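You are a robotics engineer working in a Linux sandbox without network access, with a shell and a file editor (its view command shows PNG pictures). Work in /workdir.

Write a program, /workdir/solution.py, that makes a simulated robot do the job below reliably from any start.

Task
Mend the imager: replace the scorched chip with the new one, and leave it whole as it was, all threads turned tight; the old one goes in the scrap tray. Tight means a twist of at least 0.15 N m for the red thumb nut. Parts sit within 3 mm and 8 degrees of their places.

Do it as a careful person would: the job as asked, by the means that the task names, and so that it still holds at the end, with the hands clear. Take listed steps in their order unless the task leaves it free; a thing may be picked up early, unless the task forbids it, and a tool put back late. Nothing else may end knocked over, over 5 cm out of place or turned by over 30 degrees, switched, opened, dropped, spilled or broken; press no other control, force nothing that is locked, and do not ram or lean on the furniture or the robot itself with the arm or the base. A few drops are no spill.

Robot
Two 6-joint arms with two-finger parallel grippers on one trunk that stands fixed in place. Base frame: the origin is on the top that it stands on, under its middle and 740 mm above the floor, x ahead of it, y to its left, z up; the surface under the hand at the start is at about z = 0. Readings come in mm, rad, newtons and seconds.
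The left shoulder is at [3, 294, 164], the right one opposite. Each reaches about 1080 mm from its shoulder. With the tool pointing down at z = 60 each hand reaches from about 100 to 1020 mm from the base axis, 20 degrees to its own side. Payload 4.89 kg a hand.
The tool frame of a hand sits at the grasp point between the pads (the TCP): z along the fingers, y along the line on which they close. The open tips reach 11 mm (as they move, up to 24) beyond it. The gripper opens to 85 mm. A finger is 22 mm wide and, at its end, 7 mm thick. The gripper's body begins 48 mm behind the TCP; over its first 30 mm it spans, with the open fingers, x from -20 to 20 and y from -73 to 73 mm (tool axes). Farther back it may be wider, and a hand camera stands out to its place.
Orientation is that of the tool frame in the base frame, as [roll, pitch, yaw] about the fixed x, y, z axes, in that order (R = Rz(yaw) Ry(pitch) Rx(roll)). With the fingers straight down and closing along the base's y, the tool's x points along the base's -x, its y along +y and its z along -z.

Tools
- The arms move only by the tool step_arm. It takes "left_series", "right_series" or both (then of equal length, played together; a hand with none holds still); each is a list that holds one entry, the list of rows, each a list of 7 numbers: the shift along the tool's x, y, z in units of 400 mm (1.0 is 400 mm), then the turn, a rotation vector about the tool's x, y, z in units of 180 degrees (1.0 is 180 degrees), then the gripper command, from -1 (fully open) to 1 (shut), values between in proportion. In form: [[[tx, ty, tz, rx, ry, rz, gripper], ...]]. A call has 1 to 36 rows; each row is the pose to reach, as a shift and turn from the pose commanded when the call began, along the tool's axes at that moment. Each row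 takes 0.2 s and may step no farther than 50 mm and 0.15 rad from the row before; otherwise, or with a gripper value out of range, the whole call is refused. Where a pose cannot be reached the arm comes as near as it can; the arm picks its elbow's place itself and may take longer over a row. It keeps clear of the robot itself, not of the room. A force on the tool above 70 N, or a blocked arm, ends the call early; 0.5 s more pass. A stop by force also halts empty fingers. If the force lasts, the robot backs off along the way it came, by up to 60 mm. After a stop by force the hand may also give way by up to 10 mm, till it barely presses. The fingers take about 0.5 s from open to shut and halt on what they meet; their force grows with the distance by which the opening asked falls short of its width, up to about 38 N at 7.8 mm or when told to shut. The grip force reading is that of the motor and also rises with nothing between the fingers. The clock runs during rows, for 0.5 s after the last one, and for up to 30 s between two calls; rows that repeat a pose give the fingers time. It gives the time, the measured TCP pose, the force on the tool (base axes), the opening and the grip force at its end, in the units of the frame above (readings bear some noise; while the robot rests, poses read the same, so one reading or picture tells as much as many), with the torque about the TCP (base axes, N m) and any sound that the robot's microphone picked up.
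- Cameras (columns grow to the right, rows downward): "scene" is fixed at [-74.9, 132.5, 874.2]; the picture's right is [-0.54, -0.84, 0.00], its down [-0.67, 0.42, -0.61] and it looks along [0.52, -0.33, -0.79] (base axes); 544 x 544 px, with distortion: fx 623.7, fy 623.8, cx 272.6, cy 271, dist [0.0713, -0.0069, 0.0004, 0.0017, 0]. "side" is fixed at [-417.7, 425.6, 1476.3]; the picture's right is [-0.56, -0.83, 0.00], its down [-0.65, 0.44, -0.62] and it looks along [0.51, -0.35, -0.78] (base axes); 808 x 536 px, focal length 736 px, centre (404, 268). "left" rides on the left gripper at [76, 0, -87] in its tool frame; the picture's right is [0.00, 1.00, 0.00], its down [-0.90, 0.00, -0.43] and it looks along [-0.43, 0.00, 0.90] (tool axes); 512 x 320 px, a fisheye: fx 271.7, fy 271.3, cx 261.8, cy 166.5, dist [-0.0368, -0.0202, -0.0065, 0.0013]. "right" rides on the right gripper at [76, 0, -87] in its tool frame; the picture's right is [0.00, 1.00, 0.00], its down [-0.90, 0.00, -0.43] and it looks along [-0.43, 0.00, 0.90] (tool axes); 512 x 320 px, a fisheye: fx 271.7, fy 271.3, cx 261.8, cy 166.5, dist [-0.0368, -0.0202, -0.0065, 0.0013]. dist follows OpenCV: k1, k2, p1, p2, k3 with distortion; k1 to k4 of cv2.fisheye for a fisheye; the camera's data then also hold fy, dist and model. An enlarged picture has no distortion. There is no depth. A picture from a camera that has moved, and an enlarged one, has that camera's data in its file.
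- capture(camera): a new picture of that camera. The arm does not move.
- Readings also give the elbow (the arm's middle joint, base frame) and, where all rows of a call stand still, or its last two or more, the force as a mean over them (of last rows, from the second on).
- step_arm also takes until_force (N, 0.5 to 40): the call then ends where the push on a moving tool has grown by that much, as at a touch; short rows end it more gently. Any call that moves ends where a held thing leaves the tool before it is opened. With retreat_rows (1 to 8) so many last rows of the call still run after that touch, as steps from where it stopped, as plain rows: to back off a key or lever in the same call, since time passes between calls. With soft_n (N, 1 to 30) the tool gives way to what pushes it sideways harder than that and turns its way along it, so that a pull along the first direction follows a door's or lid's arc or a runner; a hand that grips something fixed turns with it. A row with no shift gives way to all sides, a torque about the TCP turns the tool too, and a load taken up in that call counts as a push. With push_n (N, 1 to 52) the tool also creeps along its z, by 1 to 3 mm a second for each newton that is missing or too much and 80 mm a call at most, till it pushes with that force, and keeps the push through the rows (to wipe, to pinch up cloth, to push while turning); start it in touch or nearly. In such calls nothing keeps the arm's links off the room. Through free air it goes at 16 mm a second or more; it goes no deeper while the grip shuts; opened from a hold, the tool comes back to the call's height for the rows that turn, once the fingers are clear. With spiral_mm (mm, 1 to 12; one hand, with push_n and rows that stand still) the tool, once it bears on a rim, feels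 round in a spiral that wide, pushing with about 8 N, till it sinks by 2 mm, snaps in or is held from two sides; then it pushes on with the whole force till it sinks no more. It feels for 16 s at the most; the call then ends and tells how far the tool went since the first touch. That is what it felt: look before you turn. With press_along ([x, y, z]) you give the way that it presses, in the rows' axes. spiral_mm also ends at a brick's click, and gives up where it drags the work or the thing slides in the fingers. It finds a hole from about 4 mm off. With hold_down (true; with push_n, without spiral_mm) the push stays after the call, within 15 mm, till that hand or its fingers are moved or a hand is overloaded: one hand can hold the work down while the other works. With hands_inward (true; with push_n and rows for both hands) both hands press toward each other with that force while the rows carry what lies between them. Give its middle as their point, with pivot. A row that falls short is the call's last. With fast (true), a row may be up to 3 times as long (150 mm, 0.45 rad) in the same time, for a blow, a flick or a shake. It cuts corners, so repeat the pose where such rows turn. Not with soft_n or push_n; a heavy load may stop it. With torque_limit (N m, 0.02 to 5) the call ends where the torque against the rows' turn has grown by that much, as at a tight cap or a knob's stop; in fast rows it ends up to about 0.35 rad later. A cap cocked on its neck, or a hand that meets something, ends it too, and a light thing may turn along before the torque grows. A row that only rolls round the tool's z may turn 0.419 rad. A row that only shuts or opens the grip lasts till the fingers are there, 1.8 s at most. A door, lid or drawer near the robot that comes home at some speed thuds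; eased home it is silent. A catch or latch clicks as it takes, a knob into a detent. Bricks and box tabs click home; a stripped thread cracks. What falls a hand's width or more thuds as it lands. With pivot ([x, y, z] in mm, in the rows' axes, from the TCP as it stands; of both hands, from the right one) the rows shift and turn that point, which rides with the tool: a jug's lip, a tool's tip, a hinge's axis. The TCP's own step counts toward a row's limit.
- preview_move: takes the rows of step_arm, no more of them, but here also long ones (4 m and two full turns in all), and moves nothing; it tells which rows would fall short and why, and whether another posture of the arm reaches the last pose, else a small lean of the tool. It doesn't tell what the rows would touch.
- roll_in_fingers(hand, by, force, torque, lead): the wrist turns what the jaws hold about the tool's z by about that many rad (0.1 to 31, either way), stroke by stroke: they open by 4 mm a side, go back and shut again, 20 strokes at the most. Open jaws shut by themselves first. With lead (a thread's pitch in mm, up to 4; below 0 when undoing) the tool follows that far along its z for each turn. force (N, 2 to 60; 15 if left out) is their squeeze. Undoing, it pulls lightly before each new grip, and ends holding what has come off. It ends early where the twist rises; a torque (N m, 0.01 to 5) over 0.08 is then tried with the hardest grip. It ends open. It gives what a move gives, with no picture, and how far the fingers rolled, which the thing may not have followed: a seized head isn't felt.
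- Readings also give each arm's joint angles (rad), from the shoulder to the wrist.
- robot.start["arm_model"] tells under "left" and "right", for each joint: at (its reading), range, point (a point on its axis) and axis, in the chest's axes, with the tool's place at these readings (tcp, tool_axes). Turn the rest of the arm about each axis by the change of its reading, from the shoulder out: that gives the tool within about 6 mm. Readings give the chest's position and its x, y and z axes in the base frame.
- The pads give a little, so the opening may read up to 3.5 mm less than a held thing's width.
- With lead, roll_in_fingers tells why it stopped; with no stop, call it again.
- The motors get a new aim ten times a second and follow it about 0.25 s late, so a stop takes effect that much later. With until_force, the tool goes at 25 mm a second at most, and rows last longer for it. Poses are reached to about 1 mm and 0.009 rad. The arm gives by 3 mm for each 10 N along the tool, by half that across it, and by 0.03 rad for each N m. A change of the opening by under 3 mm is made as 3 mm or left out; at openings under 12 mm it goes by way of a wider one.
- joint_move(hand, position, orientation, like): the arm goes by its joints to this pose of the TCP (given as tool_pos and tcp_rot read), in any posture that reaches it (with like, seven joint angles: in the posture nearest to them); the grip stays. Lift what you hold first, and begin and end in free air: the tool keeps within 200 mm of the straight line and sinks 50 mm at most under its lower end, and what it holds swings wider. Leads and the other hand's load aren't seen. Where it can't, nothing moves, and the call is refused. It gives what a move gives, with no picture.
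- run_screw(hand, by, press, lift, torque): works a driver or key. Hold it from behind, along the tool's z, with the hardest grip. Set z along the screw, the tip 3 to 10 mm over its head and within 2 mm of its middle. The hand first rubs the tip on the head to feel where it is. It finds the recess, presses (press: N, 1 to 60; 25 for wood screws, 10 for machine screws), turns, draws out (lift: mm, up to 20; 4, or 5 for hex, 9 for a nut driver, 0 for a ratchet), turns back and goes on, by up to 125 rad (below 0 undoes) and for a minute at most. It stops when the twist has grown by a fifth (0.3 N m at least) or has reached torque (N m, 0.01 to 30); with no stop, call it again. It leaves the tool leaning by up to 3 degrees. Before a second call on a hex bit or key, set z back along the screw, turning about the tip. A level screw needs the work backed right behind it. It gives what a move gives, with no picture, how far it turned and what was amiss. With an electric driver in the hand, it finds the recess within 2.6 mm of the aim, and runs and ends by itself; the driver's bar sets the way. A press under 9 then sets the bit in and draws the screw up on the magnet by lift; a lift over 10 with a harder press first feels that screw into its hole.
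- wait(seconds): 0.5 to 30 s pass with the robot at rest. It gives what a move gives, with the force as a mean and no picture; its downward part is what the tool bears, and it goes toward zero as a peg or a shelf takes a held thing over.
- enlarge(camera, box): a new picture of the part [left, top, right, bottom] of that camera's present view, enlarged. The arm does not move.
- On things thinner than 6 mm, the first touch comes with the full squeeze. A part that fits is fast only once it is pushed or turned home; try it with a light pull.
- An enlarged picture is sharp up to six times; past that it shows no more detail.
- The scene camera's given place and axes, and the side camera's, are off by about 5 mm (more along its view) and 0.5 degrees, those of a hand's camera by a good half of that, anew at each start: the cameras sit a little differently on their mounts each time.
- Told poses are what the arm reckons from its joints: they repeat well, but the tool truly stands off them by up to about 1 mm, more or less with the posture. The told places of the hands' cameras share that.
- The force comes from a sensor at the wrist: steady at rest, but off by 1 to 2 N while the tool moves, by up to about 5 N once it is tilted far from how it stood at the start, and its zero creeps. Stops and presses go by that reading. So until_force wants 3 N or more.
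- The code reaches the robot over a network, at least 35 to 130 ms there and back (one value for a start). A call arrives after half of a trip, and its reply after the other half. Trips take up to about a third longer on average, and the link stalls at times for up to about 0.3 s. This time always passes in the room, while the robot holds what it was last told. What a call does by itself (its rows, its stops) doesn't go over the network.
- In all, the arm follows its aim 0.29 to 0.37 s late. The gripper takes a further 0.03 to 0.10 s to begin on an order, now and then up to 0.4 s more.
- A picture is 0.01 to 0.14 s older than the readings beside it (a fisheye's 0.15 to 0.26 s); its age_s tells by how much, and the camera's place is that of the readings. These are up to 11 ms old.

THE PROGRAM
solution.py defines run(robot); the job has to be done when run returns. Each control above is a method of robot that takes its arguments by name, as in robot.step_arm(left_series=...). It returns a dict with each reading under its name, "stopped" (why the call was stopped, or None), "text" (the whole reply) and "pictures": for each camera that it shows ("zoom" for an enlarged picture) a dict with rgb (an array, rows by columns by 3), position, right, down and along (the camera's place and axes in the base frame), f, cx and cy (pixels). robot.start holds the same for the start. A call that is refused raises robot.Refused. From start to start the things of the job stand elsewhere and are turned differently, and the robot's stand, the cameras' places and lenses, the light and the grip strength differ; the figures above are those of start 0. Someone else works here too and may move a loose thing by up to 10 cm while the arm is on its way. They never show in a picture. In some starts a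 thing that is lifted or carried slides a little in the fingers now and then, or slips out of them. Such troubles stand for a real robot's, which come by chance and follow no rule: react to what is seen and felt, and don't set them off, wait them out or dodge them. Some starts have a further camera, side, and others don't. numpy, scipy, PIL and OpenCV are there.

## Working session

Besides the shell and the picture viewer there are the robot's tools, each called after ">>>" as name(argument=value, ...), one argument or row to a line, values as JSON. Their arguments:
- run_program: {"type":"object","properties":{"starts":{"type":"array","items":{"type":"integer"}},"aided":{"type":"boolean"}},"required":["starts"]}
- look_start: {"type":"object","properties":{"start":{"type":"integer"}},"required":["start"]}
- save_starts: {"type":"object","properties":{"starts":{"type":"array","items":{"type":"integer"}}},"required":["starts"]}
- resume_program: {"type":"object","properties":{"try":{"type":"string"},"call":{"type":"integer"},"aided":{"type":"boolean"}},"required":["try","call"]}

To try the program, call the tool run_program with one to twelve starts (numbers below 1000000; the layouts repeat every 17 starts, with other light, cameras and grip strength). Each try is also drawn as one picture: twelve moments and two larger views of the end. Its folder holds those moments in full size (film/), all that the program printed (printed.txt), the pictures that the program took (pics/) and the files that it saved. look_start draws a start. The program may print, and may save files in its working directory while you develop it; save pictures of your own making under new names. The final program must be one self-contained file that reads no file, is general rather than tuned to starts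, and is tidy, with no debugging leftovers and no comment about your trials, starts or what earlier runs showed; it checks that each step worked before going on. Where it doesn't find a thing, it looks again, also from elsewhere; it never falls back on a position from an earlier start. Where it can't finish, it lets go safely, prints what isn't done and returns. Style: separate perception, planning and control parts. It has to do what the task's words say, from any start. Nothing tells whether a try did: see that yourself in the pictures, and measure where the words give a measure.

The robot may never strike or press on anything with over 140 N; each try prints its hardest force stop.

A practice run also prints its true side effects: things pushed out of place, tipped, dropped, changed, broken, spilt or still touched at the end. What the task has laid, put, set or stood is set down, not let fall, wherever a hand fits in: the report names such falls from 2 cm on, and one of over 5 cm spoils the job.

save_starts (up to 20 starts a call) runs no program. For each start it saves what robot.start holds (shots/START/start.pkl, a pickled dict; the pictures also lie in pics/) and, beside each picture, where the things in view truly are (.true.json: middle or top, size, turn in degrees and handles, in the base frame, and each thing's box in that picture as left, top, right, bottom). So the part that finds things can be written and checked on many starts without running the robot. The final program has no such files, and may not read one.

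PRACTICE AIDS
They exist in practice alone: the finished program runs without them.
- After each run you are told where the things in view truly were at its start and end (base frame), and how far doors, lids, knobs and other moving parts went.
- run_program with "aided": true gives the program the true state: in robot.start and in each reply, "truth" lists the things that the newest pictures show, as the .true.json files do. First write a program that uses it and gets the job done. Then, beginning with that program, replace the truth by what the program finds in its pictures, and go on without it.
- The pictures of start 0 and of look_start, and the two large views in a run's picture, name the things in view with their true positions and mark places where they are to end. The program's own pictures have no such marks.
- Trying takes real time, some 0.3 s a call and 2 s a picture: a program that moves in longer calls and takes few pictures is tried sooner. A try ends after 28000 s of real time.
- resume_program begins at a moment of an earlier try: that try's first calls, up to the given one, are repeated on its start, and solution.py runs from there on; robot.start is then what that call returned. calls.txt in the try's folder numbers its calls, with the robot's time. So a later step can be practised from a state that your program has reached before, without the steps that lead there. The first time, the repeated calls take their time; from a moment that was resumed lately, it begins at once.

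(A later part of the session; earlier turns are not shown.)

View /workdir/pics/a.png

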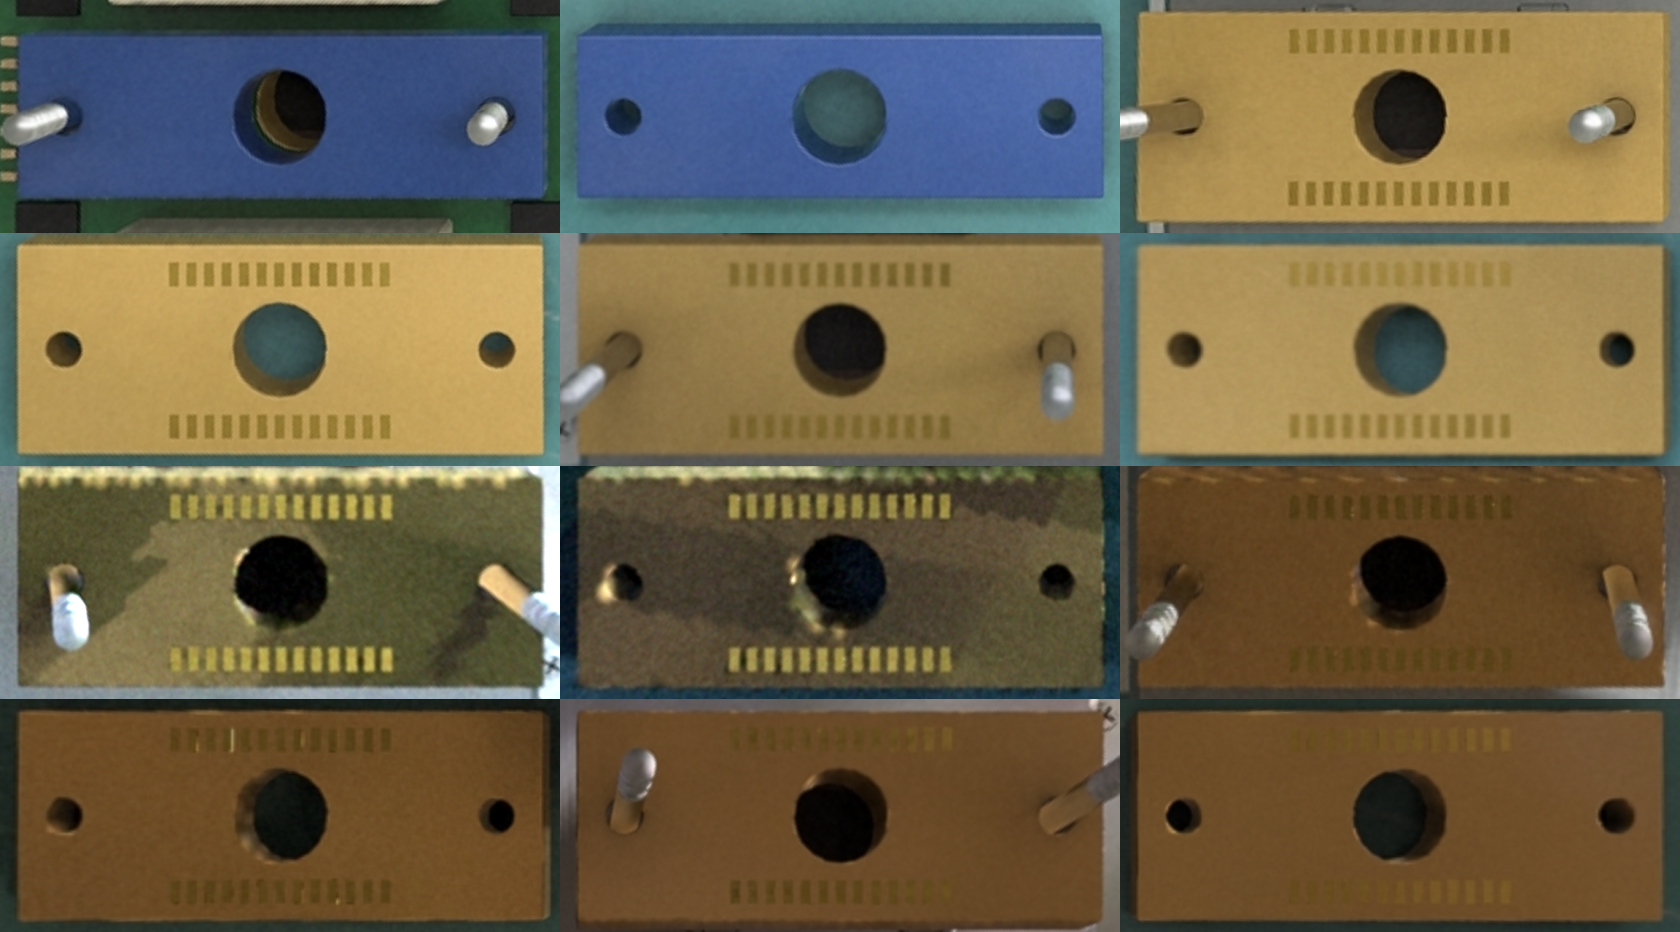

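```bash
cd /workdir; cat build.sh; wc -l src/*; cat src/00_head.py src/10_geometry.py src/20_things.py
```

```text
#!/bin/bash
# build.sh [extra dev files]: concatenate the sources into solution.py
cd /workdir; cat src/*.py "$@" > solution.py; python3 -m pyflakes solution.py 2>/dev/null; python3 -c "import ast;ast.parse(open('solution.py').read())"; wc -l solution.py
   30 src/00_head.py
  159 src/10_geometry.py
  201 src/20_things.py
  124 src/30_view.py
   91 src/33_ground.py
  258 src/35_fit.py
  272 src/50_planning.py
  113 src/60_arm.py
  326 src/70_skills.py
  171 src/80_job.py
 1745 total
"""Mend the imager: swap its scorched chip for the new one and put it together again.

The right hand does the work and looks with its own camera. Each part is found in pictures,
carried, and looked at again where it was put; a step that did not work is done anew.
"""

import itertools
from contextlib import contextmanager, suppress
from dataclasses import dataclass, field
from functools import cache, cached_property

import cv2
import numpy as np
from numpy.linalg import inv, norm
from scipy import ndimage
from scipy.spatial.transform import Rotation


class Mishap(Exception):
    """A step went wrong in a way that another attempt may put right."""


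class Cramped(Mishap):
    """The arm was in its own way."""


class Failure(Exception):
    """The job cannot be carried on."""


# --------------------------------------------------------------------------------------
# Geometry: poses are 4 x 4 matrices, lengths are mm, angles are rad
# --------------------------------------------------------------------------------------

UP = np.array([0.0, 0.0, 1.0])


def unit(vector):
    return np.asarray(vector, float) / norm(vector)


def pose(place=(0, 0, 0), turn=(0, 0, 0)):
    """A pose from a place and either a rotation vector or a rotation matrix."""
    matrix = np.eye(4)
    turn = np.asarray(turn, float)
    matrix[:3, :3] = turn if turn.ndim == 2 else cv2.Rodrigues(turn)[0]
    matrix[:3, 3] = place
    return matrix


def level(x, y, z, yaw):
    return pose((x, y, z), (0, 0, yaw))


def raised(matrix, by):
    return pose(by * UP) @ matrix


def apply(matrix, points):
    return np.asarray(points, float) @ matrix[:3, :3].T + matrix[:3, 3]


def yaw_of(matrix):
    return np.arctan2(matrix[1, 0], matrix[0, 0])


def turn_of(matrix):
    return Rotation.from_matrix(matrix[:3, :3]).as_rotvec()


def angle_between(first, second):
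    return np.arccos(np.clip(np.dot(first, second), -1, 1))


def difference(first, second):
    """How far two poses are apart, and by what angle."""
    step = inv(first) @ second
    return norm(step[:3, 3]), norm(turn_of(step))


def moved(matrix, frame, by):
    """A pose shifted along and turned about the axes of another frame."""
    return frame @ pose(by[:3], by[3:]) @ inv(frame) @ matrix


def directions(count):
    """Unit vectors that are spread evenly over all directions."""
    height = np.linspace(1, -1, count)
    angle, radius = np.pi * (3 - np.sqrt(5)) * np.arange(count), np.sqrt(1 - height ** 2)
    return np.column_stack([radius * np.cos(angle), radius * np.sin(angle), height])


class Shape:
    """A rigid body made of boxes and upright drums, with the edges that a camera can see.

    A box is (x, y, length, width, bottom, top) and a drum is (x, y, radius, bottom, top).
    Rings (x, y, z, radius) and frames (x, y, z, length, width) are outlines on level faces.
    Blocks are boxes that take up room but have no edges of their own.
    """

    SPACING = 1.5
    SIDES = directions(90)

    def __init__(self, boxes=(), drums=(), rings=(), frames=(), blocks=()):
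        self.boxes = [(np.array([x - l / 2, y - w / 2, z0]), np.array([x + l / 2, y + w / 2, z1]))
                      for x, y, l, w, z0, z1 in [*boxes, *blocks]]
        self.drums = list(drums)
        self.pieces = [np.array(list(itertools.product(*zip(low, high)))) for low, high in self.boxes]
        rims = [np.vstack([self._ring(x, y, z, r) for z in (z0, z1)]) for x, y, r, z0, z1 in drums]
        self.pieces += [rim[:, :3] for rim in rims]
        self.corners = np.vstack(self.pieces)
        self.centre = (self.corners.min(0) + self.corners.max(0)) / 2
        self.radius = norm(self.corners - self.centre, axis=1).max()
        lines = rims + [self._ring(*ring) for ring in rings]
        for x, y, z, l, w in [*frames, *((x, y, z, l, w) for x, y, l, w, z0, z1 in boxes for z in (z0, z1))]:
            corners = [(x + i * l / 2, y + j * w / 2, z) for i, j in ((1, 1), (-1, 1), (-1, -1), (1, -1))]
            lines += [self._line(corners[k - 1], corners[k]) for k in range(4)]
        lines += [self._line((x + i * l / 2, y + j * w / 2, z0), (x + i * l / 2, y + j * w / 2, z1))
                  for x, y, l, w, z0, z1 in boxes if z1 - z0 > 4 for i in (1, -1) for j in (1, -1)]
        self.lines = np.vstack(lines)
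        self.outline = self.lines[::1 + len(self.lines) // 100, :3]

    def _line(self, start, end):
        start, end = np.array(start, float), np.array(end, float)
        count = max(1, round(norm(end - start) / self.SPACING))
        share = (np.arange(count)[:, None] + 0.5) / count
        return np.hstack([start + share * (end - start), np.tile(unit(end - start), (count, 1))])

    def _ring(self, x, y, z, radius):
        angle = np.linspace(0, 2 * np.pi, max(20, round(2 * np.pi * radius / self.SPACING)), endpoint=False)
        cos, sin, flat = np.cos(angle), np.sin(angle), np.zeros_like(angle)
        return np.column_stack([x + radius * cos, y + radius * sin, flat + z, -sin, cos, flat])

    def hides(self, points, eye, margin=-0.15):
        """Which points this shape, grown by the margin, hides from the eye (all in its own frame)."""
        ray = eye - points
        ray[np.abs(ray) < 1e-9] = 1e-9
        hidden = np.zeros(len(points), bool)
        for low, high in self.boxes:
            first, second = (low - margin - points) / ray, (high + margin - points) / ray
            enter, leave = np.minimum(first, second).max(1), np.maximum(first, second).min(1)
            hidden |= np.maximum(enter, 0) < np.minimum(leave, 1)
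        for x, y, radius, bottom, top in self.drums:
            offset = points[:, :2] - (x, y)
            square = (ray[:, :2] ** 2).sum(1)
            middle = -(offset * ray[:, :2]).sum(1) / square
            half = np.sqrt(np.maximum(middle ** 2 - ((offset ** 2).sum(1) - (radius + margin) ** 2) / square, 0))
            first, second = (bottom - margin - points[:, 2]) / ray[:, 2], (top + margin - points[:, 2]) / ray[:, 2]
            enter = np.maximum(middle - half, np.minimum(first, second))
            leave = np.minimum(middle + half, np.maximum(first, second))
            hidden |= np.maximum(enter, 0) < np.minimum(leave, 1)
        return hidden

    def contains(self, points):
        return self.hides(points, points + 1e-3, margin=-1)

    def edges_seen_from(self, eye):
        """Rows of a point on a visible edge and that edge's direction."""
        lines = [self.lines]
        for x, y, radius, bottom, top in self.drums:
            away = np.hypot(eye[0] - x, eye[1] - y)
            if away > 2 * radius:
                for side in (1, -1):
                    angle = np.arctan2(eye[1] - y, eye[0] - x) + side * np.arccos(radius / away)
                    limb = (x + radius * np.cos(angle), y + radius * np.sin(angle))
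                    lines.append(self._line((*limb, bottom), (*limb, top)))
        lines = np.vstack(lines)
        return lines[~self.hides(lines[:, :3], eye)]

    @cached_property
    def sketches(self):
        """A few points of the visible edges, measured from the centre, as seen from each side."""
        seen = [self.edges_seen_from(self.centre + 300 * side) for side in self.SIDES]
        sketches = np.array([lines[np.linspace(0, len(lines) - 1, 72).astype(int)] for lines in seen])
        sketches[..., :3] -= self.centre
        return sketches

    def resting(self, turn):
        """Its pose when it lies turned like that on the level z = 0, with its centre over the origin."""
        turned = pose(turn=turn)
        return pose((*-apply(turned, self.centre)[:2], -apply(turned, self.corners)[:, 2].min()), turn)


def pieces_of(things):
    """The corners of the convex pieces of some (shape, pose) pairs, the lowest piece first."""
    return sorted((apply(where, piece) for shape, where in things for piece in shape.pieces),
                  key=lambda corners: corners[:, 2].max())


# --------------------------------------------------------------------------------------
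# The things of the job, and the hand
# --------------------------------------------------------------------------------------

STUD_X = 37.0
STUD_TOP = 94.5
NUT_ON_STUD = 5.0  # how far above its seat a nut rests before its thread has caught
PITCH = 0.8
TRAY_FLOOR = 4.0
LOOSE_HEIGHT = 32.0  # no loose thing that someone may have moved stands taller
FULL_GAP = 85.0
CAMERA = (76, 0, -87)  # about where the hand camera is in the tool frame


@dataclass(frozen=True)
class Grip:
    """A way to hold a part: the point between the pads, and how far the fingertips reach past it."""

    pinch: tuple
    depth: float
    width: float
    turn: float
    seats: bool = True  # whether it holds the part steadily enough to fit it
    play: float = 16  # how much wider than the part the fingers open

    @property
    def opening(self):
        return self.width + self.play


SHUT = Grip((0, 0, 0), 0, 0, 0, play=0)


@dataclass(eq=False)
class Thing:
    """Something to be found or moved. Its pose is where it was last seen or put, if that is known."""

    name: str
    shape: Shape
    tone: tuple  # bounds of its redness, blueness and brightness, set against the table's
    skin: list  # points that show this tone from most sides
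    grips: list = ()
    seat: np.ndarray = None  # its place in the imager
    lies: list = ()  # the turns in which it can lie other than upright
    round: bool = False
    reversible: bool = False  # it is the same upside down
    pose: np.ndarray = None
    rests: list = field(init=False)

    def __post_init__(self):
        self.skin = np.array(self.skin, float)
        self.rests = [self.shape.resting(turn) for turn in [(0, 0, 0), *self.lies]]

    @property
    def centre(self):
        return apply(self.pose, self.shape.centre)

    def apart(self, first, second):
        """How far its centre is in one pose from where it is in another."""
        return norm(apply(first, self.shape.centre) - apply(second, self.shape.centre))

    def alike(self, where, reference):
        """Of the poses that look the same as the given one, that which is turned most like the reference."""
        middle = pose(self.shape.centre)
        if self.round:
            back = where[:3, :3].T @ reference[:3, :3]
            return where @ level(0, 0, 0, np.arctan2(back[1, 0] - back[0, 1], back[0, 0] + back[1, 1]))
        if self.reversible and where[2, 2] < 0:
            where = where @ middle @ pose(turn=(np.pi, 0, 0)) @ inv(middle)
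        return min((where, where @ level(0, 0, 0, np.pi)), key=lambda same: difference(same, reference)[1])


def mirrored(x, y, *rest):
    return [(i * x, j * y, *rest) for i in (1, -1) for j in (1, -1)]


def at_studs(*rest):
    return [(STUD_X, 0, *rest), (-STUD_X, 0, *rest)]


def lattice(xs, ys, zs):
    return list(itertools.product(xs, ys, zs))


def grips(pinch, depth, width, turns=(0, np.pi), seats=True):
    return [Grip(pinch, depth, width, turn, seats, play) for play in (16, 7) for turn in turns]


def end_grips(x, z, depth, width):
    return [grip for side in (1, -1) for grip in grips((side * x, 0, z), depth, width, seats=False)]


def slab(width):
    return Shape(boxes=[(0, 0, 90, width, 0, 8)],
                 rings=[ring for z in (0, 8) for ring in (*at_studs(z, 3.25), (0, 0, z, 8))])


def chip(name, tone):
    return Thing(name, Shape(boxes=[(0, 0, 41.4, 31.4, 0, 9.7)], frames=[(0, 0, 9.8, 22, 13)]), tone,
                 lattice((-16.5, 16.5), (-9, 0, 9), (7,)) + lattice((-5, 5), (-12, 12), (7,)),
                 grips((0, 0, 6), 3, 32) + grips((0, 0, 6), 3, 42, (np.pi / 2, -np.pi / 2), seats=False),
                 pose(52 * UP), [(np.pi / 2, 0, 0), (-np.pi / 2, 0, 0), (0, np.pi / 2, 0), (np.pi, 0, 0)])


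def nut(side):
    return Thing("thumb nut", Shape(drums=[(0, 0, 11.25, 22, 32), (0, 0, 5.1, 3, 22), (0, 0, 7.45, 0, 3)],
                                    rings=[(0, 0, 0, 2.67), (0, 0, 32, 2.67)]),
                 RED, lattice((-5, 5), (-5, 5), (27,)) + lattice((0,), (0,), (2, 7, 12, 17)),
                 grips((0, 0, 27), 6, 22, np.arange(12) * np.pi / 6), pose((side * STUD_X, 0, 85)),
                 [(0, 1.4, 0), (np.pi, 0, 0)], round=True)


RED = ((0.76, -0.45, -3), (4, 0.3, 1.5))
BASE_PLATE, BODY, LENS = (0, 0, 170, 100, 0, 6.5), (0, 0, 108, 70, 8, 49), (0, -60, 38, 50, 10, 50)
CHAMFERED = [(0, 0, 167, 97, 6.5, 8), (0, 0, 102, 64, 49, 52)]
CONNECTORS = [(0, 23.5, 56, 8, 2, 13), (0, -23.5, 56, 8, 2, 13)]


class Kit:
    """All things of the job."""

    def __init__(self):
        self.whole = Thing(
            "imager", Shape(boxes=[BASE_PLATE, BODY, (0, 0, 112, 56, 70, 72), (0, 0, 92, 34, 80, 85)],
                            drums=at_studs(11.25, 107, 117)),
            RED, [(side * STUD_X + x, y, 113) for side in (1, -1) for x in (-4, 4) for y in (-4, 4)])
        self.housing = Thing(
            "housing", Shape(boxes=[BASE_PLATE, BODY, *mirrored(23.4, 14.85, 2.2, 9, 52, 55.3),
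                                    *mirrored(19.9, 18.35, 9, 2.2, 52, 55.3)],
                             drums=at_studs(4.5, 52, 59.3) + at_studs(2.45, 59.3, STUD_TOP),
                             rings=mirrored(76.4, 40.4, 8.5, 3), blocks=[*CHAMFERED, LENS],
                             frames=[(0, 0, 8, 167, 97), (0, 0, 52, 102, 64), (0, 0, 52, 24, 16)]), (), [])
        self.tray = Thing(
            "scrap tray", Shape(frames=[(0, 0, 0, 130, 100), (0, 0, 25, 130, 100), (0, 0, 25, 123, 93),
                                        (0, 0, TRAY_FLOOR, 123, 93)],
                                blocks=[(0, 0, 130, 100, 0, TRAY_FLOOR)]
                                + [(side * 63, 0, 3, 99, 0, 25) for side in (1, -1)]
                                + [(0, side * 48, 129, 3, 0, 25) for side in (1, -1)]),
            ((0.36, -3, -1.4), (0.9, -0.33, 1)), lattice((-52, -20, 20, 52), (-37, 37), (12,)))
        self.old_chip = chip("scorched chip", ((0.42, -0.42, -2), (0.8, -0.05, -0.08)))
        self.new_chip = chip("new chip", ((0.2, -0.36, -0.36), (0.58, 0.09, 2)))
        self.frame = Thing("contact frame", slab(36), ((0.38, -0.72, -1.1), (0.77, -0.22, 1)),
                           lattice((-28, -16, 16, 28), (-11, 11), (4,)),
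                           grips((0, 0, 5), 3.5, 36) + end_grips(34, 5, 3.5, 36),
                           pose(62 * UP), [(np.pi / 2, 0, 0)], reversible=True)
        self.board = Thing(
            "driver board", Shape(boxes=[(0, 0, 112, 56, 0, 2), *CONNECTORS, *mirrored(44, 21, 11, 9, 2, 3.4)],
                                  rings=[*at_studs(2, 3.25), (0, 0, 2, 8)],
                                  frames=[(0, side * 23.5, 13, 50, 3) for side in (1, -1)]),
            ((-0.7, -0.9, -2), (0.19, -0.17, 0.4)), lattice((-48, -28, -16, 16, 28, 48), (-8, 8), (1,)),
            grips((0, 0, 7), 4.8, 55), pose(70 * UP), [(np.pi, 0, 0)])
        self.plate = Thing("backing plate", slab(28), ((-0.36, 0.21, -2), (0.36, 0.9, 0.6)),
                           lattice((-28, -16, 16, 28), (-8, 8), (4,)),
                           grips((0, 0, 5), 3, 28) + end_grips(44, 5, 1.7, 28),
                           pose(72 * UP), [(np.pi / 2, 0, 0)], reversible=True)
        self.cooler = Thing(
            "cooler", Shape(boxes=[(0, 0, 92, 34, 0, 5), *((k * 4.55, 0, 1.5, 34, 5, 20) for k in range(-4, 5))],
                            rings=at_studs(0, 3.25) + at_studs(5, 3.25)),
            ((0.21, -0.18, -0.9), (0.54, 0.14, 2)), lattice((-42, -28, 28, 42), (-10, 10), (3,)),
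            grips((0, 0, 12), 6.7, 34), pose(80 * UP), [(np.pi, 0, 0), (np.pi / 2, 0, 0)])
        self.nuts = [nut(1), nut(-1)]
        self.stack = [self.frame, self.board, self.plate, self.cooler]
        self.built_in = [self.old_chip, *self.stack, *self.nuts]
        self.all = [self.housing, self.tray, self.new_chip, *self.built_in]

    def assemble(self, imager):
        """Take the imager to stand whole at a pose."""
        self.housing.pose = imager
        for part in self.built_in:
            part.pose = self.seat_of(part)

    def seat_of(self, part):
        return self.housing.pose @ part.seat

    def placed(self, but=None):
        """The (shape, pose) pairs of the things whose places are known."""
        return [(thing.shape, thing.pose) for thing in self.all if thing is not but and thing.pose is not None]


def tip_reach(gap):
    """How far the fingertips stand beyond the TCP at an opening."""
    return np.sqrt(57.1 ** 2 - (gap / 2 - 5) ** 2) - 32.2


def fingers(gap):
    """The boxes of the fingers, their links and the palm at an opening, in the tool frame."""
    tip = tip_reach(gap)
    return [(0, 0, 44, 130, -80, -42)] + [box for side in (1, -1) for box in (
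        (0, side * (gap / 2 + 4), 22, 8, tip - 38, tip),
        (0, side * (gap / 2 + 10), 24, 8, tip - 38, tip - 12),
        (0, side * (gap / 2 + 16), 38, 30, tip - 70, tip - 36))]


@cache
def hand_points(gap):
    """Points on the outline of the whole hand, with its camera and wrist, in the tool frame."""
    body = Shape(boxes=[(0, 0, 40, 146, -80, -48), (80, 0, 44, 40, -125, -78), (-45, 0, 24, 50, -125, -80)],
                 drums=[(0, 0, 42, -140, -80), (0, 0, 42, -200, -170), (0, 0, 65, -300, -230)])
    return np.vstack([Shape(boxes=fingers(gap)).lines[::2, :3], body.lines[::7, :3]])
```

```bash
cd /workdir; cat src/30_view.py src/33_ground.py
```

```text
# --------------------------------------------------------------------------------------
# Perception: pictures
# --------------------------------------------------------------------------------------

TABLE_TONE = ((-0.2, -0.15, -9), (0.155, 0.145, 9))
GREY = 0.37  # the redness of grey, set against the table's
BEARINGS = 8


def sample(image, pixels):
    pixels = np.asarray(pixels, np.float32)
    return cv2.remap(image, pixels[..., 0], pixels[..., 1], cv2.INTER_LINEAR).astype(float)


def tone_of(rgb):
    """Redness, blueness and brightness, set against the table's so that the light drops out; and how dim that is."""
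    red, green, blue = cv2.split(np.log(rgb + 14))
    tone = np.dstack([red - green, blue - green, green])
    table = (tone[..., 0] < -0.15) & (np.abs(tone[..., 1]) < 0.25)
    light = np.median(tone[table | ~table.any()], axis=0)
    return np.float16(tone - light), np.clip(1.3 * (4.4 - light[2]), 0, 1.2)


class View:
    """An undistorted picture of the hand camera, with where the hand stood and how wide it was open."""

    def __init__(self, picture, tool, gap, mount):
        self.rgb = picture["rgb"]
        self.focal = picture["f"]
        self.centre = np.array([picture["cx"], picture["cy"]])
        self.size = np.array(self.rgb.shape[1::-1])
        axes = np.column_stack([picture["right"], picture["down"], picture["along"]])
        self.told = pose(picture["position"], Rotation.from_matrix(axes).as_matrix())
        self.hand = (Shape(boxes=fingers(gap)), tool)
        self.remount(mount)
        smooth = self.blurred(0.9)
        self.slopes = [np.int16(cv2.Sobel(smooth, cv2.CV_32F, 1 - k, k, scale=8).round()) for k in (0, 1)]
        self.grain = max(16, np.median(norm(np.dstack(self.slopes).astype(np.float32), axis=2)))
        self.tone, self.dimness = tone_of(self.blurred(1.3))

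    def blurred(self, by):
        return cv2.GaussianBlur(self.rgb.astype(np.float32), (0, 0), by)

    def remount(self, mount):
        """Correct the camera's told pose by how it truly sits on its mount."""
        self.camera = self.told @ mount
        self.eye = self.camera[:3, 3]

    def project(self, points):
        seen = (points - self.eye) @ self.camera[:3, :3]
        return self.focal * seen[..., :2] / np.maximum(seen[..., 2:], 1.0) + self.centre

    def cells(self, points):
        """The row and column that show each point; those outside of the picture fall on its border."""
        pixels = np.clip(self.project(points) + 0.5, 0, self.size - 1).astype(int)
        return pixels[..., 1], pixels[..., 0]

    def screen(self, things):
        """For each pixel, the height below which some (shape, pose) pairs may hide what lies there."""
        heights = np.full(self.rgb.shape[:2], -np.inf, np.float32)
        for piece in pieces_of(things):
            outline = cv2.convexHull(self.project(piece).astype(np.int32))
            cv2.fillConvexPoly(heights, outline, float(piece[:, 2].max()))
        return heights

    @cached_property
    def open(self):
        """Which pixels lie inside the border and beside the fingers."""
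        return np.pad(np.isinf(self.screen([self.hand]))[2:-2, 2:-2], 2)

    def tinted(self, bounds, deepened=True):
        """Which pixels have a tone. In dim light sheen washes out the things' colours, so deepened ones count too."""
        tone = np.float32(self.tone)
        within = cv2.inRange(tone, *bounds)
        if deepened and self.dimness:
            within |= cv2.inRange(tone + np.float32(self.dimness * (tone * (1, 1, 0) - (GREY, 0, 0.5))), *bounds)
        return (within > 0) & self.open

    @cached_property
    def edge_distances(self):
        """For each bearing, how far each pixel is from an edge that runs that way."""
        edges = cv2.Canny(*self.slopes, 1.5 * self.grain, 3 * self.grain, L2gradient=True) > 0
        by_x, by_y = np.float32(self.slopes)
        doubled = np.arctan2(-2 * (by_x * by_y).sum(2), (by_y ** 2 - by_x ** 2).sum(2))
        runs = [edges & (np.cos(doubled - 2 * np.pi * k / BEARINGS) > 0.78) for k in range(BEARINGS)]
        return np.uint8([cv2.distanceTransform(np.uint8(~run), cv2.DIST_L2, 3).clip(0, 255).round() for run in runs])

    def shows(self, points, others=()):
        """Which points are in the picture, hidden neither by the hand nor by other (shape, pose) pairs."""
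        pixels = self.project(points)
        shown = ((pixels > 3) & (pixels < self.size - 4)).all(1)
        for shape, where in [self.hand, *others]:
            back = inv(where)
            shown[shown] = ~shape.hides(apply(back, points[shown]), apply(back, self.eye), margin=0.4)
        return shown

    def match(self, shape, where, reach, others=()):
        """Seek each visible edge of a shape in the picture, up to so many pixels to either side.

        Gives the edge points (shape frame), their normals in the picture, where along these the
        picture's edge lies, how far that is from the shape's edge, and its clearness (0 to 1).
        """
        lines = shape.edges_seen_from(apply(inv(where), self.eye))
        points, ways = np.hsplit(lines[self.shows(apply(where, lines[:, :3]), others)], 2)
        if not len(points):
            return points, np.zeros((0, 2)), np.zeros(0), np.zeros(0), np.zeros(0)
        pixels = self.project(apply(where, points))
        along = self.project(apply(where, points + 0.1 * ways)) - pixels
        normals = along[:, ::-1] * (1, -1) / np.maximum(norm(along, axis=1, keepdims=True), 1e-9)
        steps = np.arange(-reach - 0.5, reach + 0.51, 0.5)
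        probes = pixels[:, None] + steps[:, None] * normals[:, None]
        by_x, by_y = (sample(slope, probes) for slope in self.slopes)
        nx, ny = normals[:, 0, None, None], normals[:, 1, None, None]
        across, askew = ((by_x * nx + by_y * ny) ** 2).sum(2), ((by_x * ny - by_y * nx) ** 2).sum(2)
        strength = np.sqrt(np.maximum(across - 3 * askew, 0))
        before, here, after = strength[:, :-2], strength[:, 1:-1], strength[:, 2:]
        clear = (here >= before) * (here > after) * here ** 2 / (here ** 2 + (3 * self.grain) ** 2)
        merit = clear * here ** 0.25 * np.exp(-(steps[1:-1] / reach) ** 2)
        best = (np.arange(len(points)), merit.argmax(1))
        bend = np.minimum(before[best] - 2 * here[best] + after[best], -1e-6)
        offsets = steps[1:-1][best[1]] + np.clip(0.25 * (before[best] - after[best]) / bend, -0.25, 0.25)
        return points, normals, (pixels * normals).sum(1) + offsets, offsets, clear[best]


# --------------------------------------------------------------------------------------
# Perception: a map of heights
# --------------------------------------------------------------------------------------

CELL = 2.0
MAP_CORNER = np.array([-150.0, -800.0])
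MAP_SIZE = (500, 560)
MAP = np.dstack([*(np.indices(MAP_SIZE) * CELL + MAP_CORNER[:, None, None]), np.zeros(MAP_SIZE)])


def under(grid, points):
    """What a map holds below each point."""
    index = np.clip((points[..., :2] - MAP_CORNER) / CELL + 0.5, 0, np.array(MAP_SIZE) - 1).astype(int)
    return grid[index[..., 0], index[..., 1]]


def overlap(heights, points):
    """How far some points would have to rise to be clear; below zero if they are."""
    return (under(heights, points) - points[..., 2]).max(-1)


def distance_from(place):
    return norm(MAP[..., :2] - place[:2], axis=2)


def distance_to(mask):
    return cv2.distanceTransform((~mask).astype(np.uint8), cv2.DIST_L2, 5) * CELL


def widened(heights, margin):
    width = 1 + 2 * round(margin / CELL)
    return cv2.dilate(heights, cv2.getStructuringElement(cv2.MORPH_ELLIPSE, (width, width)))


def heights_of(things):
    """A map of the tops of some (shape, pose) pairs."""
    heights = np.zeros(MAP_SIZE, np.float32)
    for piece in pieces_of(things):
        outline = np.round(16 * (piece[:, 1::-1] - MAP_CORNER[::-1]) / CELL).astype(np.int32)
        cv2.fillConvexPoly(heights, cv2.convexHull(outline), float(piece[:, 2].max()), shift=4)
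    return heights


class Ground:
    """Where the table has been seen bare, and how high to reckon with whatever else stands on it."""

    TALLEST = 280

    def __init__(self, arm_base):
        self.trunk, self.shoulder = distance_from(np.zeros(2)) < 45, distance_from(arm_base) < 70
        self.ceiling = np.where(self.shoulder, 90, self.TALLEST).astype(np.float32)
        self.barred = np.zeros(MAP_SIZE, bool)
        self.tall = self.trunk | self.shoulder
        self.strange = np.zeros(MAP_SIZE, np.float32)

    def carve(self, view):
        """Nothing reaches up into a line of sight that ends on the bare table."""
        table = ndimage.binary_opening(view.tinted(TABLE_TONE, deepened=False), iterations=2)
        near = distance_from(view.eye) < 1.5 * view.eye[2]
        for height in range(0, self.TALLEST, 12):
            cells = near & (self.ceiling > height)
            self.ceiling[cells] = np.where(table[view.cells(MAP[cells] + height * UP)], height, self.ceiling[cells])

    def learn(self, views, things):
        """Take in some views. What is neither table nor a known thing is low if it is narrow, and tall if wide."""
        for view in views:
            self.carve(view)
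        self.ceiling[distance_to(heights_of(things) > 0) < 5] = 0
        self.ceiling[self.trunk] = self.TALLEST
        taken = ndimage.binary_opening(self.ceiling > 0, iterations=3, border_value=1) | self.shoulder
        self.tall = taken & (distance_to(distance_to(~taken) > 42) < 60) | self.trunk
        self.strange = np.where(self.tall, self.ceiling, np.float32(11) * taken)

    @property
    def low(self):
        """Where the things of the job may be."""
        return distance_to(self.tall) > 12

    def nearest_wall(self, place):
        """The nearest spot that no look has yet shown to be anything but a wall."""
        away = np.where((self.strange == self.TALLEST) & ~self.trunk, distance_from(place), np.inf)
        return MAP[np.unravel_index(away.argmin(), MAP_SIZE)]

    def bar(self, place, radius):
        """Put nothing more where something unseen was in the way."""
        self.barred |= distance_from(place) < radius

    def heights(self, things):
        return np.maximum(self.strange, heights_of(things))
```

```bash
cd /workdir; cat src/35_fit.py
```

```text
# --------------------------------------------------------------------------------------
# Perception: finding things in pictures
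# --------------------------------------------------------------------------------------

ANY_WAY = (3, 3, 3, 0.1, 0.1, 0.1)
LEVEL = (3, 3, 1e-3, 1e-5, 1e-5, 0.1)
IN_FINGERS = (3, 0.4, 2, 0.01, 0.06, 0.01)


def adjust(views, things, spread, others=(), reaches=(6, 4, 3, 2)):
    """Find the numbers that best lay shapes on the edges in the views.

    things(numbers) gives the (shape, pose) pairs; spread tells how far each number may well be from 0.
    """
    spread = np.asarray(spread, float)
    scaled = np.zeros(len(spread))
    for reach in reaches:
        placed = things(scaled * spread)
        matches = [(k, view, view.match(*thing, reach, [*others, *placed[:k], *placed[k + 1:]]))
                   for view in views for k, thing in enumerate(placed)]

        def misses(trial):
            tried = things(trial * spread)
            return np.concatenate([(view.project(apply(tried[k][1], points)) * normals).sum(1) - goal
                                   for k, view, (points, normals, goal, _, _) in matches])

        clear = np.concatenate([match[4] for _, _, match in matches])
        for _ in range(3):
            miss = misses(scaled)
            slopes = np.column_stack([(misses(scaled + step) - miss) / 1e-2 for step in 1e-2 * np.eye(len(spread))])
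            weights = 0.3 * clear / (1 + (miss / (0.3 * reach)) ** 2)
            scaled -= np.linalg.solve(slopes.T @ (weights[:, None] * slopes) + np.eye(len(spread)),
                                      slopes.T @ (weights * miss) + scaled)
    return scaled * spread


def agreement(views, shape, where, others=()):
    """The share of a shape's visible edges that the views bear out: less if most are hidden, more in dim light."""
    matches = [view.match(shape, where, 2, others) for view in views]
    merit = np.concatenate([clear * (np.abs(offsets) < 1.6) for _, _, _, offsets, clear in matches])
    facing = sum(len(shape.edges_seen_from(apply(inv(where), view.eye))) for view in views)
    return merit.sum() / max(len(merit), 0.7 * facing) * (1 + 0.17 * np.mean([view.dimness for view in views]))


def tint(views, thing, where, others=()):
    """The share of a thing's visible skin that has its tone."""
    points = apply(where, thing.skin)
    tinted = np.concatenate([view.tinted(thing.tone)[view.cells(points[view.shows(points, others)])]
                             for view in views])
    return tinted.mean() if len(tinted) else 0.5


def attitude(thing, ups):
    """How likely a thing is to lie with such directions of its own upward: best upright, or else on a flat side."""
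    ups = np.asarray(ups)[..., None, :]
    if thing.round:
        ups = np.stack([-np.hypot(ups[..., 0], ups[..., 1]), 0 * ups[..., 1], ups[..., 2]], -1)
    elif thing.reversible:
        ups = np.abs(ups)
    rests = np.array([rest[2, :3] for rest in thing.rests])
    off = angle_between((ups * rests).sum(-1), 1)
    return ((1 - 0.2 * np.tanh(off / 0.5) ** 2) * (0.92 + 0.08 * rests[:, 2])).max(-1)


def soundness(thing, where, others):
    """A thing neither lies inside others nor floats higher than something unknown below could hold it."""
    outline = apply(where, thing.shape.outline)
    core = outline + 2.5 * (apply(where, thing.shape.centre) - outline) / thing.shape.radius
    inside = core[:, 2] < -1.5
    for shape, there in others:
        inside |= shape.contains(apply(inv(there), core))
    floating = -overlap(widened(heights_of(others), 2), outline)
    return 1 / (1 + (inside.mean() / 0.2) ** 2) / (1 + (max(0, floating - 11) / 10) ** 2)


@dataclass
class Sighting:
    pose: np.ndarray
    merit: float


def refine(views, thing, guess, spread, others=(), axes=np.eye(3)):
    """Lay a thing on the views from a close guess, letting it shift along and turn about the given axes."""
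    frame = pose(apply(guess, thing.shape.centre), axes)
    by = adjust(views, lambda trial: [(thing.shape, moved(guess, frame, trial))], spread, others)
    where = moved(guess, frame, by)
    toned = min(1, 0.3 + 1.2 * tint(views, thing, where, others))
    return Sighting(where, agreement(views, thing.shape, where, others) * toned)


def find_lying(views, thing, guess, others):
    """Refine a guess at a thing that lies somewhere, and weigh how well it could lie so."""
    seen = refine(views, thing, guess, ANY_WAY if thing.grips else LEVEL, others)
    return Sighting(seen.pose, seen.merit * attitude(thing, seen.pose[2, :3]) * soundness(thing, seen.pose, others))


class Swarm:
    """Many rough guesses at a thing's pose, which are weighed all at once."""

    def __init__(self, views, thing, turns, centres, others=(), support=None):
        self.views, self.thing, self.turns, self.centres, self.support = views, thing, turns, centres, support
        self.priors = np.ones(len(centres))
        self.tints = [cv2.GaussianBlur(view.tinted(thing.tone).astype(np.float32), (0, 0), 1.5) for view in views]
        self.screens = [np.where(view.open, view.screen(others) - 4, np.inf) for view in views]

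    def _placed(self, offsets):
        return offsets @ self.turns.transpose(0, 2, 1) + self.centres[:, None]

    def weigh(self, slack):
        """Sort the guesses by how near their edges lie to the pictures', and by how they cover the thing's tone."""
        shape = self.thing.shape
        skin = self._placed(self.thing.skin - shape.centre)
        outline = self._placed(shape.outline - shape.centre)
        around = self._placed(1.7 * (shape.outline[::4] - shape.centre))
        hits, counts = np.zeros((2, 3, len(self.centres)))
        for view, tinted, screen in zip(self.views, self.tints, self.screens):
            toward = view.eye - self.centres
            sketch = shape.sketches[((toward[:, None] @ self.turns)[:, 0] @ shape.SIDES.T).argmax(1)]
            edges = self._placed(sketch[..., :3])
            along = view.project(self._placed(sketch[..., :3] + sketch[..., 3:])) - view.project(edges)
            bearing = np.round(np.arctan2(along[..., 1], along[..., 0]) * BEARINGS / np.pi).astype(int) % BEARINGS
            leeway = 0.7 + slack * view.focal / norm(toward, axis=1, keepdims=True)
            for k, points in enumerate((edges, skin, around)):
                cells = view.cells(points)
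                shown = points[..., 2] > screen[cells]
                found = tinted[cells] if k else 1 / (1 + (view.edge_distances[(bearing, *cells)] / leeway) ** 2)
                hits[k] += (shown * found).mean(1)
                counts[k] += shown.mean(1)
        on_edges, on_skin, on_around = hits / (counts + 0.4)
        priors = 1 - 0.6 * on_around ** 2
        if self.support is not None:
            priors *= plausibility(outline, self.support, 4 + 2 * slack)
        order = np.argsort(-on_edges * (0.25 + on_skin) * priors * attitude(self.thing, self.turns[:, 2]))
        self.turns, self.centres, self.priors = self.turns[order], self.centres[order], priors[order]

    def leaders(self, count, apart, turned):
        """The best guesses that differ from all better ones by so many mm or such an angle, half at most in a spot."""
        free, chosen = np.ones(len(self.centres), bool), []
        while free.any() and len(chosen) < count:
            k = free.argmax()
            chosen.append(k)
            away = norm(self.centres - self.centres[k], axis=1)
            cosines = np.einsum("nij,ij->nj", self.turns, self.turns[k])
            same = (away < apart) & (cosines[:, 2] > np.cos(turned))
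            if not self.thing.round:
                same &= np.abs(cosines[:, 0]) > np.cos(turned)
            free &= ~same & (away > 30 if (away[chosen] < 30).sum() >= count / 2 else True)
        return chosen

    def breed(self, count, slack, spread, random):
        """Replace the guesses by the leading ones and scattered copies of them."""
        turned = slack / self.thing.shape.radius
        parents = self.leaders(count, 2 * slack, min(3 * turned, 0.6))
        scatter = random.normal(size=(30, len(parents), 6)) * random.random((30, 1, 1)) * (np.array(spread) > 0.01)
        scatter[0] = 0
        scatter, parents = scatter.reshape(-1, 6), np.tile(parents, 30)
        self.centres = self.centres[parents] + slack * scatter[:, :3]
        self.turns = Rotation.from_rotvec(1.5 * turned * scatter[:, 3:]).as_matrix() @ self.turns[parents]

    def pose(self, index):
        return pose(self.centres[index], self.turns[index]) @ pose(-self.thing.shape.centre)


def plausibility(outlines, support, slack):
    """A thing neither floats nor lies inside others, and is likelier low than high."""
    clearance = outlines[..., 2] - under(support, outlines)
    amiss = np.maximum(clearance.min(-1), 0) + np.maximum(-np.median(clearance, axis=-1), 0)
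    return 1 / (1 + (amiss / slack) ** 2) / (1 + outlines[..., 2].min(-1) / 500)


def likely_centres(views, thing, others, support, region):
    """Points in a region where the centre of a thing could be, and how well its tone shows round each."""
    spots = MAP[::2, ::2][region[::2, ::2]]
    tops = under(widened(support, min(thing.shape.radius / 2, 25)), spots)
    lying = [apply(rest, thing.shape.centre)[2] for rest in thing.rests]
    centres = np.vstack([spots[z < tops + max(lying) + 3] + z * UP for z in np.arange(min(lying), 135, 6)])
    centres = centres[centres[:, 2] > under(support, centres)]
    reach = norm(thing.skin - thing.shape.centre, axis=1).min()
    hits = count = 0
    for view in views:
        width = 3 + 2 * int(reach * view.focal / view.eye[2])
        tinted = cv2.morphologyEx(view.tinted(thing.tone).astype(np.uint8), cv2.MORPH_OPEN, np.ones((3, 3)))
        cells = view.cells(centres)
        shown = view.open[cells] * (centres[:, 2] > view.screen(others)[cells]).astype(float)
        hits += shown * cv2.dilate(tinted, np.ones((width, width)))[cells]
        count += shown
    return centres, (hits / (count + 0.5)) ** 6 / (1 + (centres[:, 2] / 30) ** 2)


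def search(views, thing, others, region):
    """Sightings of a thing that lies in a region of the map, on the table or on others; the likeliest first."""
    spread = ANY_WAY if thing.grips else LEVEL
    support = widened(heights_of(others if thing.grips else []), 2)
    centres, chances = likely_centres(views, thing, others, support, region)
    if not chances.sum():
        return []
    random, count = np.random.default_rng(0), 6000
    rests = random.choice([rest[:3, :3] for rest in thing.rests + thing.rests[:1] * 2], count)
    tilts = random.normal(size=(count, 3)) * random.choice([0, 0.15, 0.5], (count, 1)) * bool(thing.grips)
    yaws = random.uniform(-np.pi, np.pi, (count, 1)) * UP
    swarm = Swarm(views, thing, (Rotation.from_rotvec(tilts) * Rotation.from_rotvec(yaws)).as_matrix() @ rests,
                  centres[random.choice(len(centres), count, p=chances / chances.sum())], others, support)
    swarm.weigh(5)
    for parents, slack in ((120, 6), (80, 5), (50, 4), (40, 3), (30, 2.2), (24, 1.6), (20, 1.1)):
        swarm.breed(parents, slack, spread, random)
        swarm.weigh(0.6 * slack)
    leaders = swarm.leaders(10, 4, 0.25)
    sightings = [find_lying(views, thing, swarm.pose(k), others) for k in leaders]
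    return [sightings[k] for k in np.argsort(-swarm.priors[leaders] * [seen.merit for seen in sightings])]


def find_in_hand(view, part, expected, pinch, others):
    """A held part may have slid along the pads and swung about the point where they pinch it."""
    tool = view.hand[1]
    frame = pose(apply(expected, pinch), tool[:3, :3])
    guesses = np.array([moved(expected, frame, (x, 0, z, 0, swing, 0)) for x, z, swing in itertools.product(
        np.arange(-15, 15.1, 1.5), np.arange(-3, 12.1, 1.5), np.arange(-0.56, 0.57, 0.07))])
    swarm = Swarm([view], part, guesses[:, :3, :3], guesses[:, :3, :3] @ part.shape.centre + guesses[:, :3, 3])
    swarm.weigh(0.8)
    unmoved, *slid = [refine([view], part, guess, IN_FINGERS, others, tool[:3, :3])
                      for guess in [expected, *map(swarm.pose, swarm.leaders(8, 2.5, 0.12))]]
    best = max(slid, key=lambda seen: seen.merit)
    return best if best.merit > 1.08 * unmoved.merit else unmoved


def settled(views, thing, seen, others):
    """The sighting made level on the table or in the tray, if the views bear that out as well."""
    centre = apply(seen.pose, thing.shape.centre)
    for floor in (0, TRAY_FLOOR):
        if seen.pose[2, 2] > np.cos(0.2) and abs(centre[2] - floor - thing.shape.centre[2]) < 2.5:
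            flat = refine(views, thing, level(*centre[:2], floor, yaw_of(seen.pose)) @ thing.rests[0], LEVEL, others)
            if flat.merit > 0.92 * seen.merit:
                return flat
    return seen


def lens_forward(views, shape, imager):
    """The imager's outline looks the same from both sides; the front is where the dark lens covers the base plate."""
    def brightness(where):
        points = apply(where, lattice(range(-9, 10, 3), (-39, -43, -47), (8,)))
        shades = [float(view.tone[..., 2][view.cells(point)])
                  for view in views for point in points[view.shows(points, [(shape, where)])]]
        return np.mean(shades or [0])
    return min((imager, imager @ level(0, 0, 0, np.pi)), key=brightness)


def calibrate(views, things, imager, mount, reaches):
    """How the camera sits on its mount, and where the imager stands, from views round the latter."""
    def placed(numbers):
        for view in views:
            view.remount(mount @ pose(numbers[:3], numbers[3:6]))
        return [(shape, imager @ level(*numbers[6:8], 0, numbers[8]) @ seat) for shape, seat in things]

    numbers = adjust(views, placed, (2, 2, 2, 0.005, 0.005, 0.005, 3, 3, 0.03), reaches=reaches)
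    placed(numbers)
    return mount @ pose(numbers[:3], numbers[3:6]), imager @ level(*numbers[6:8], 0, numbers[8])
```

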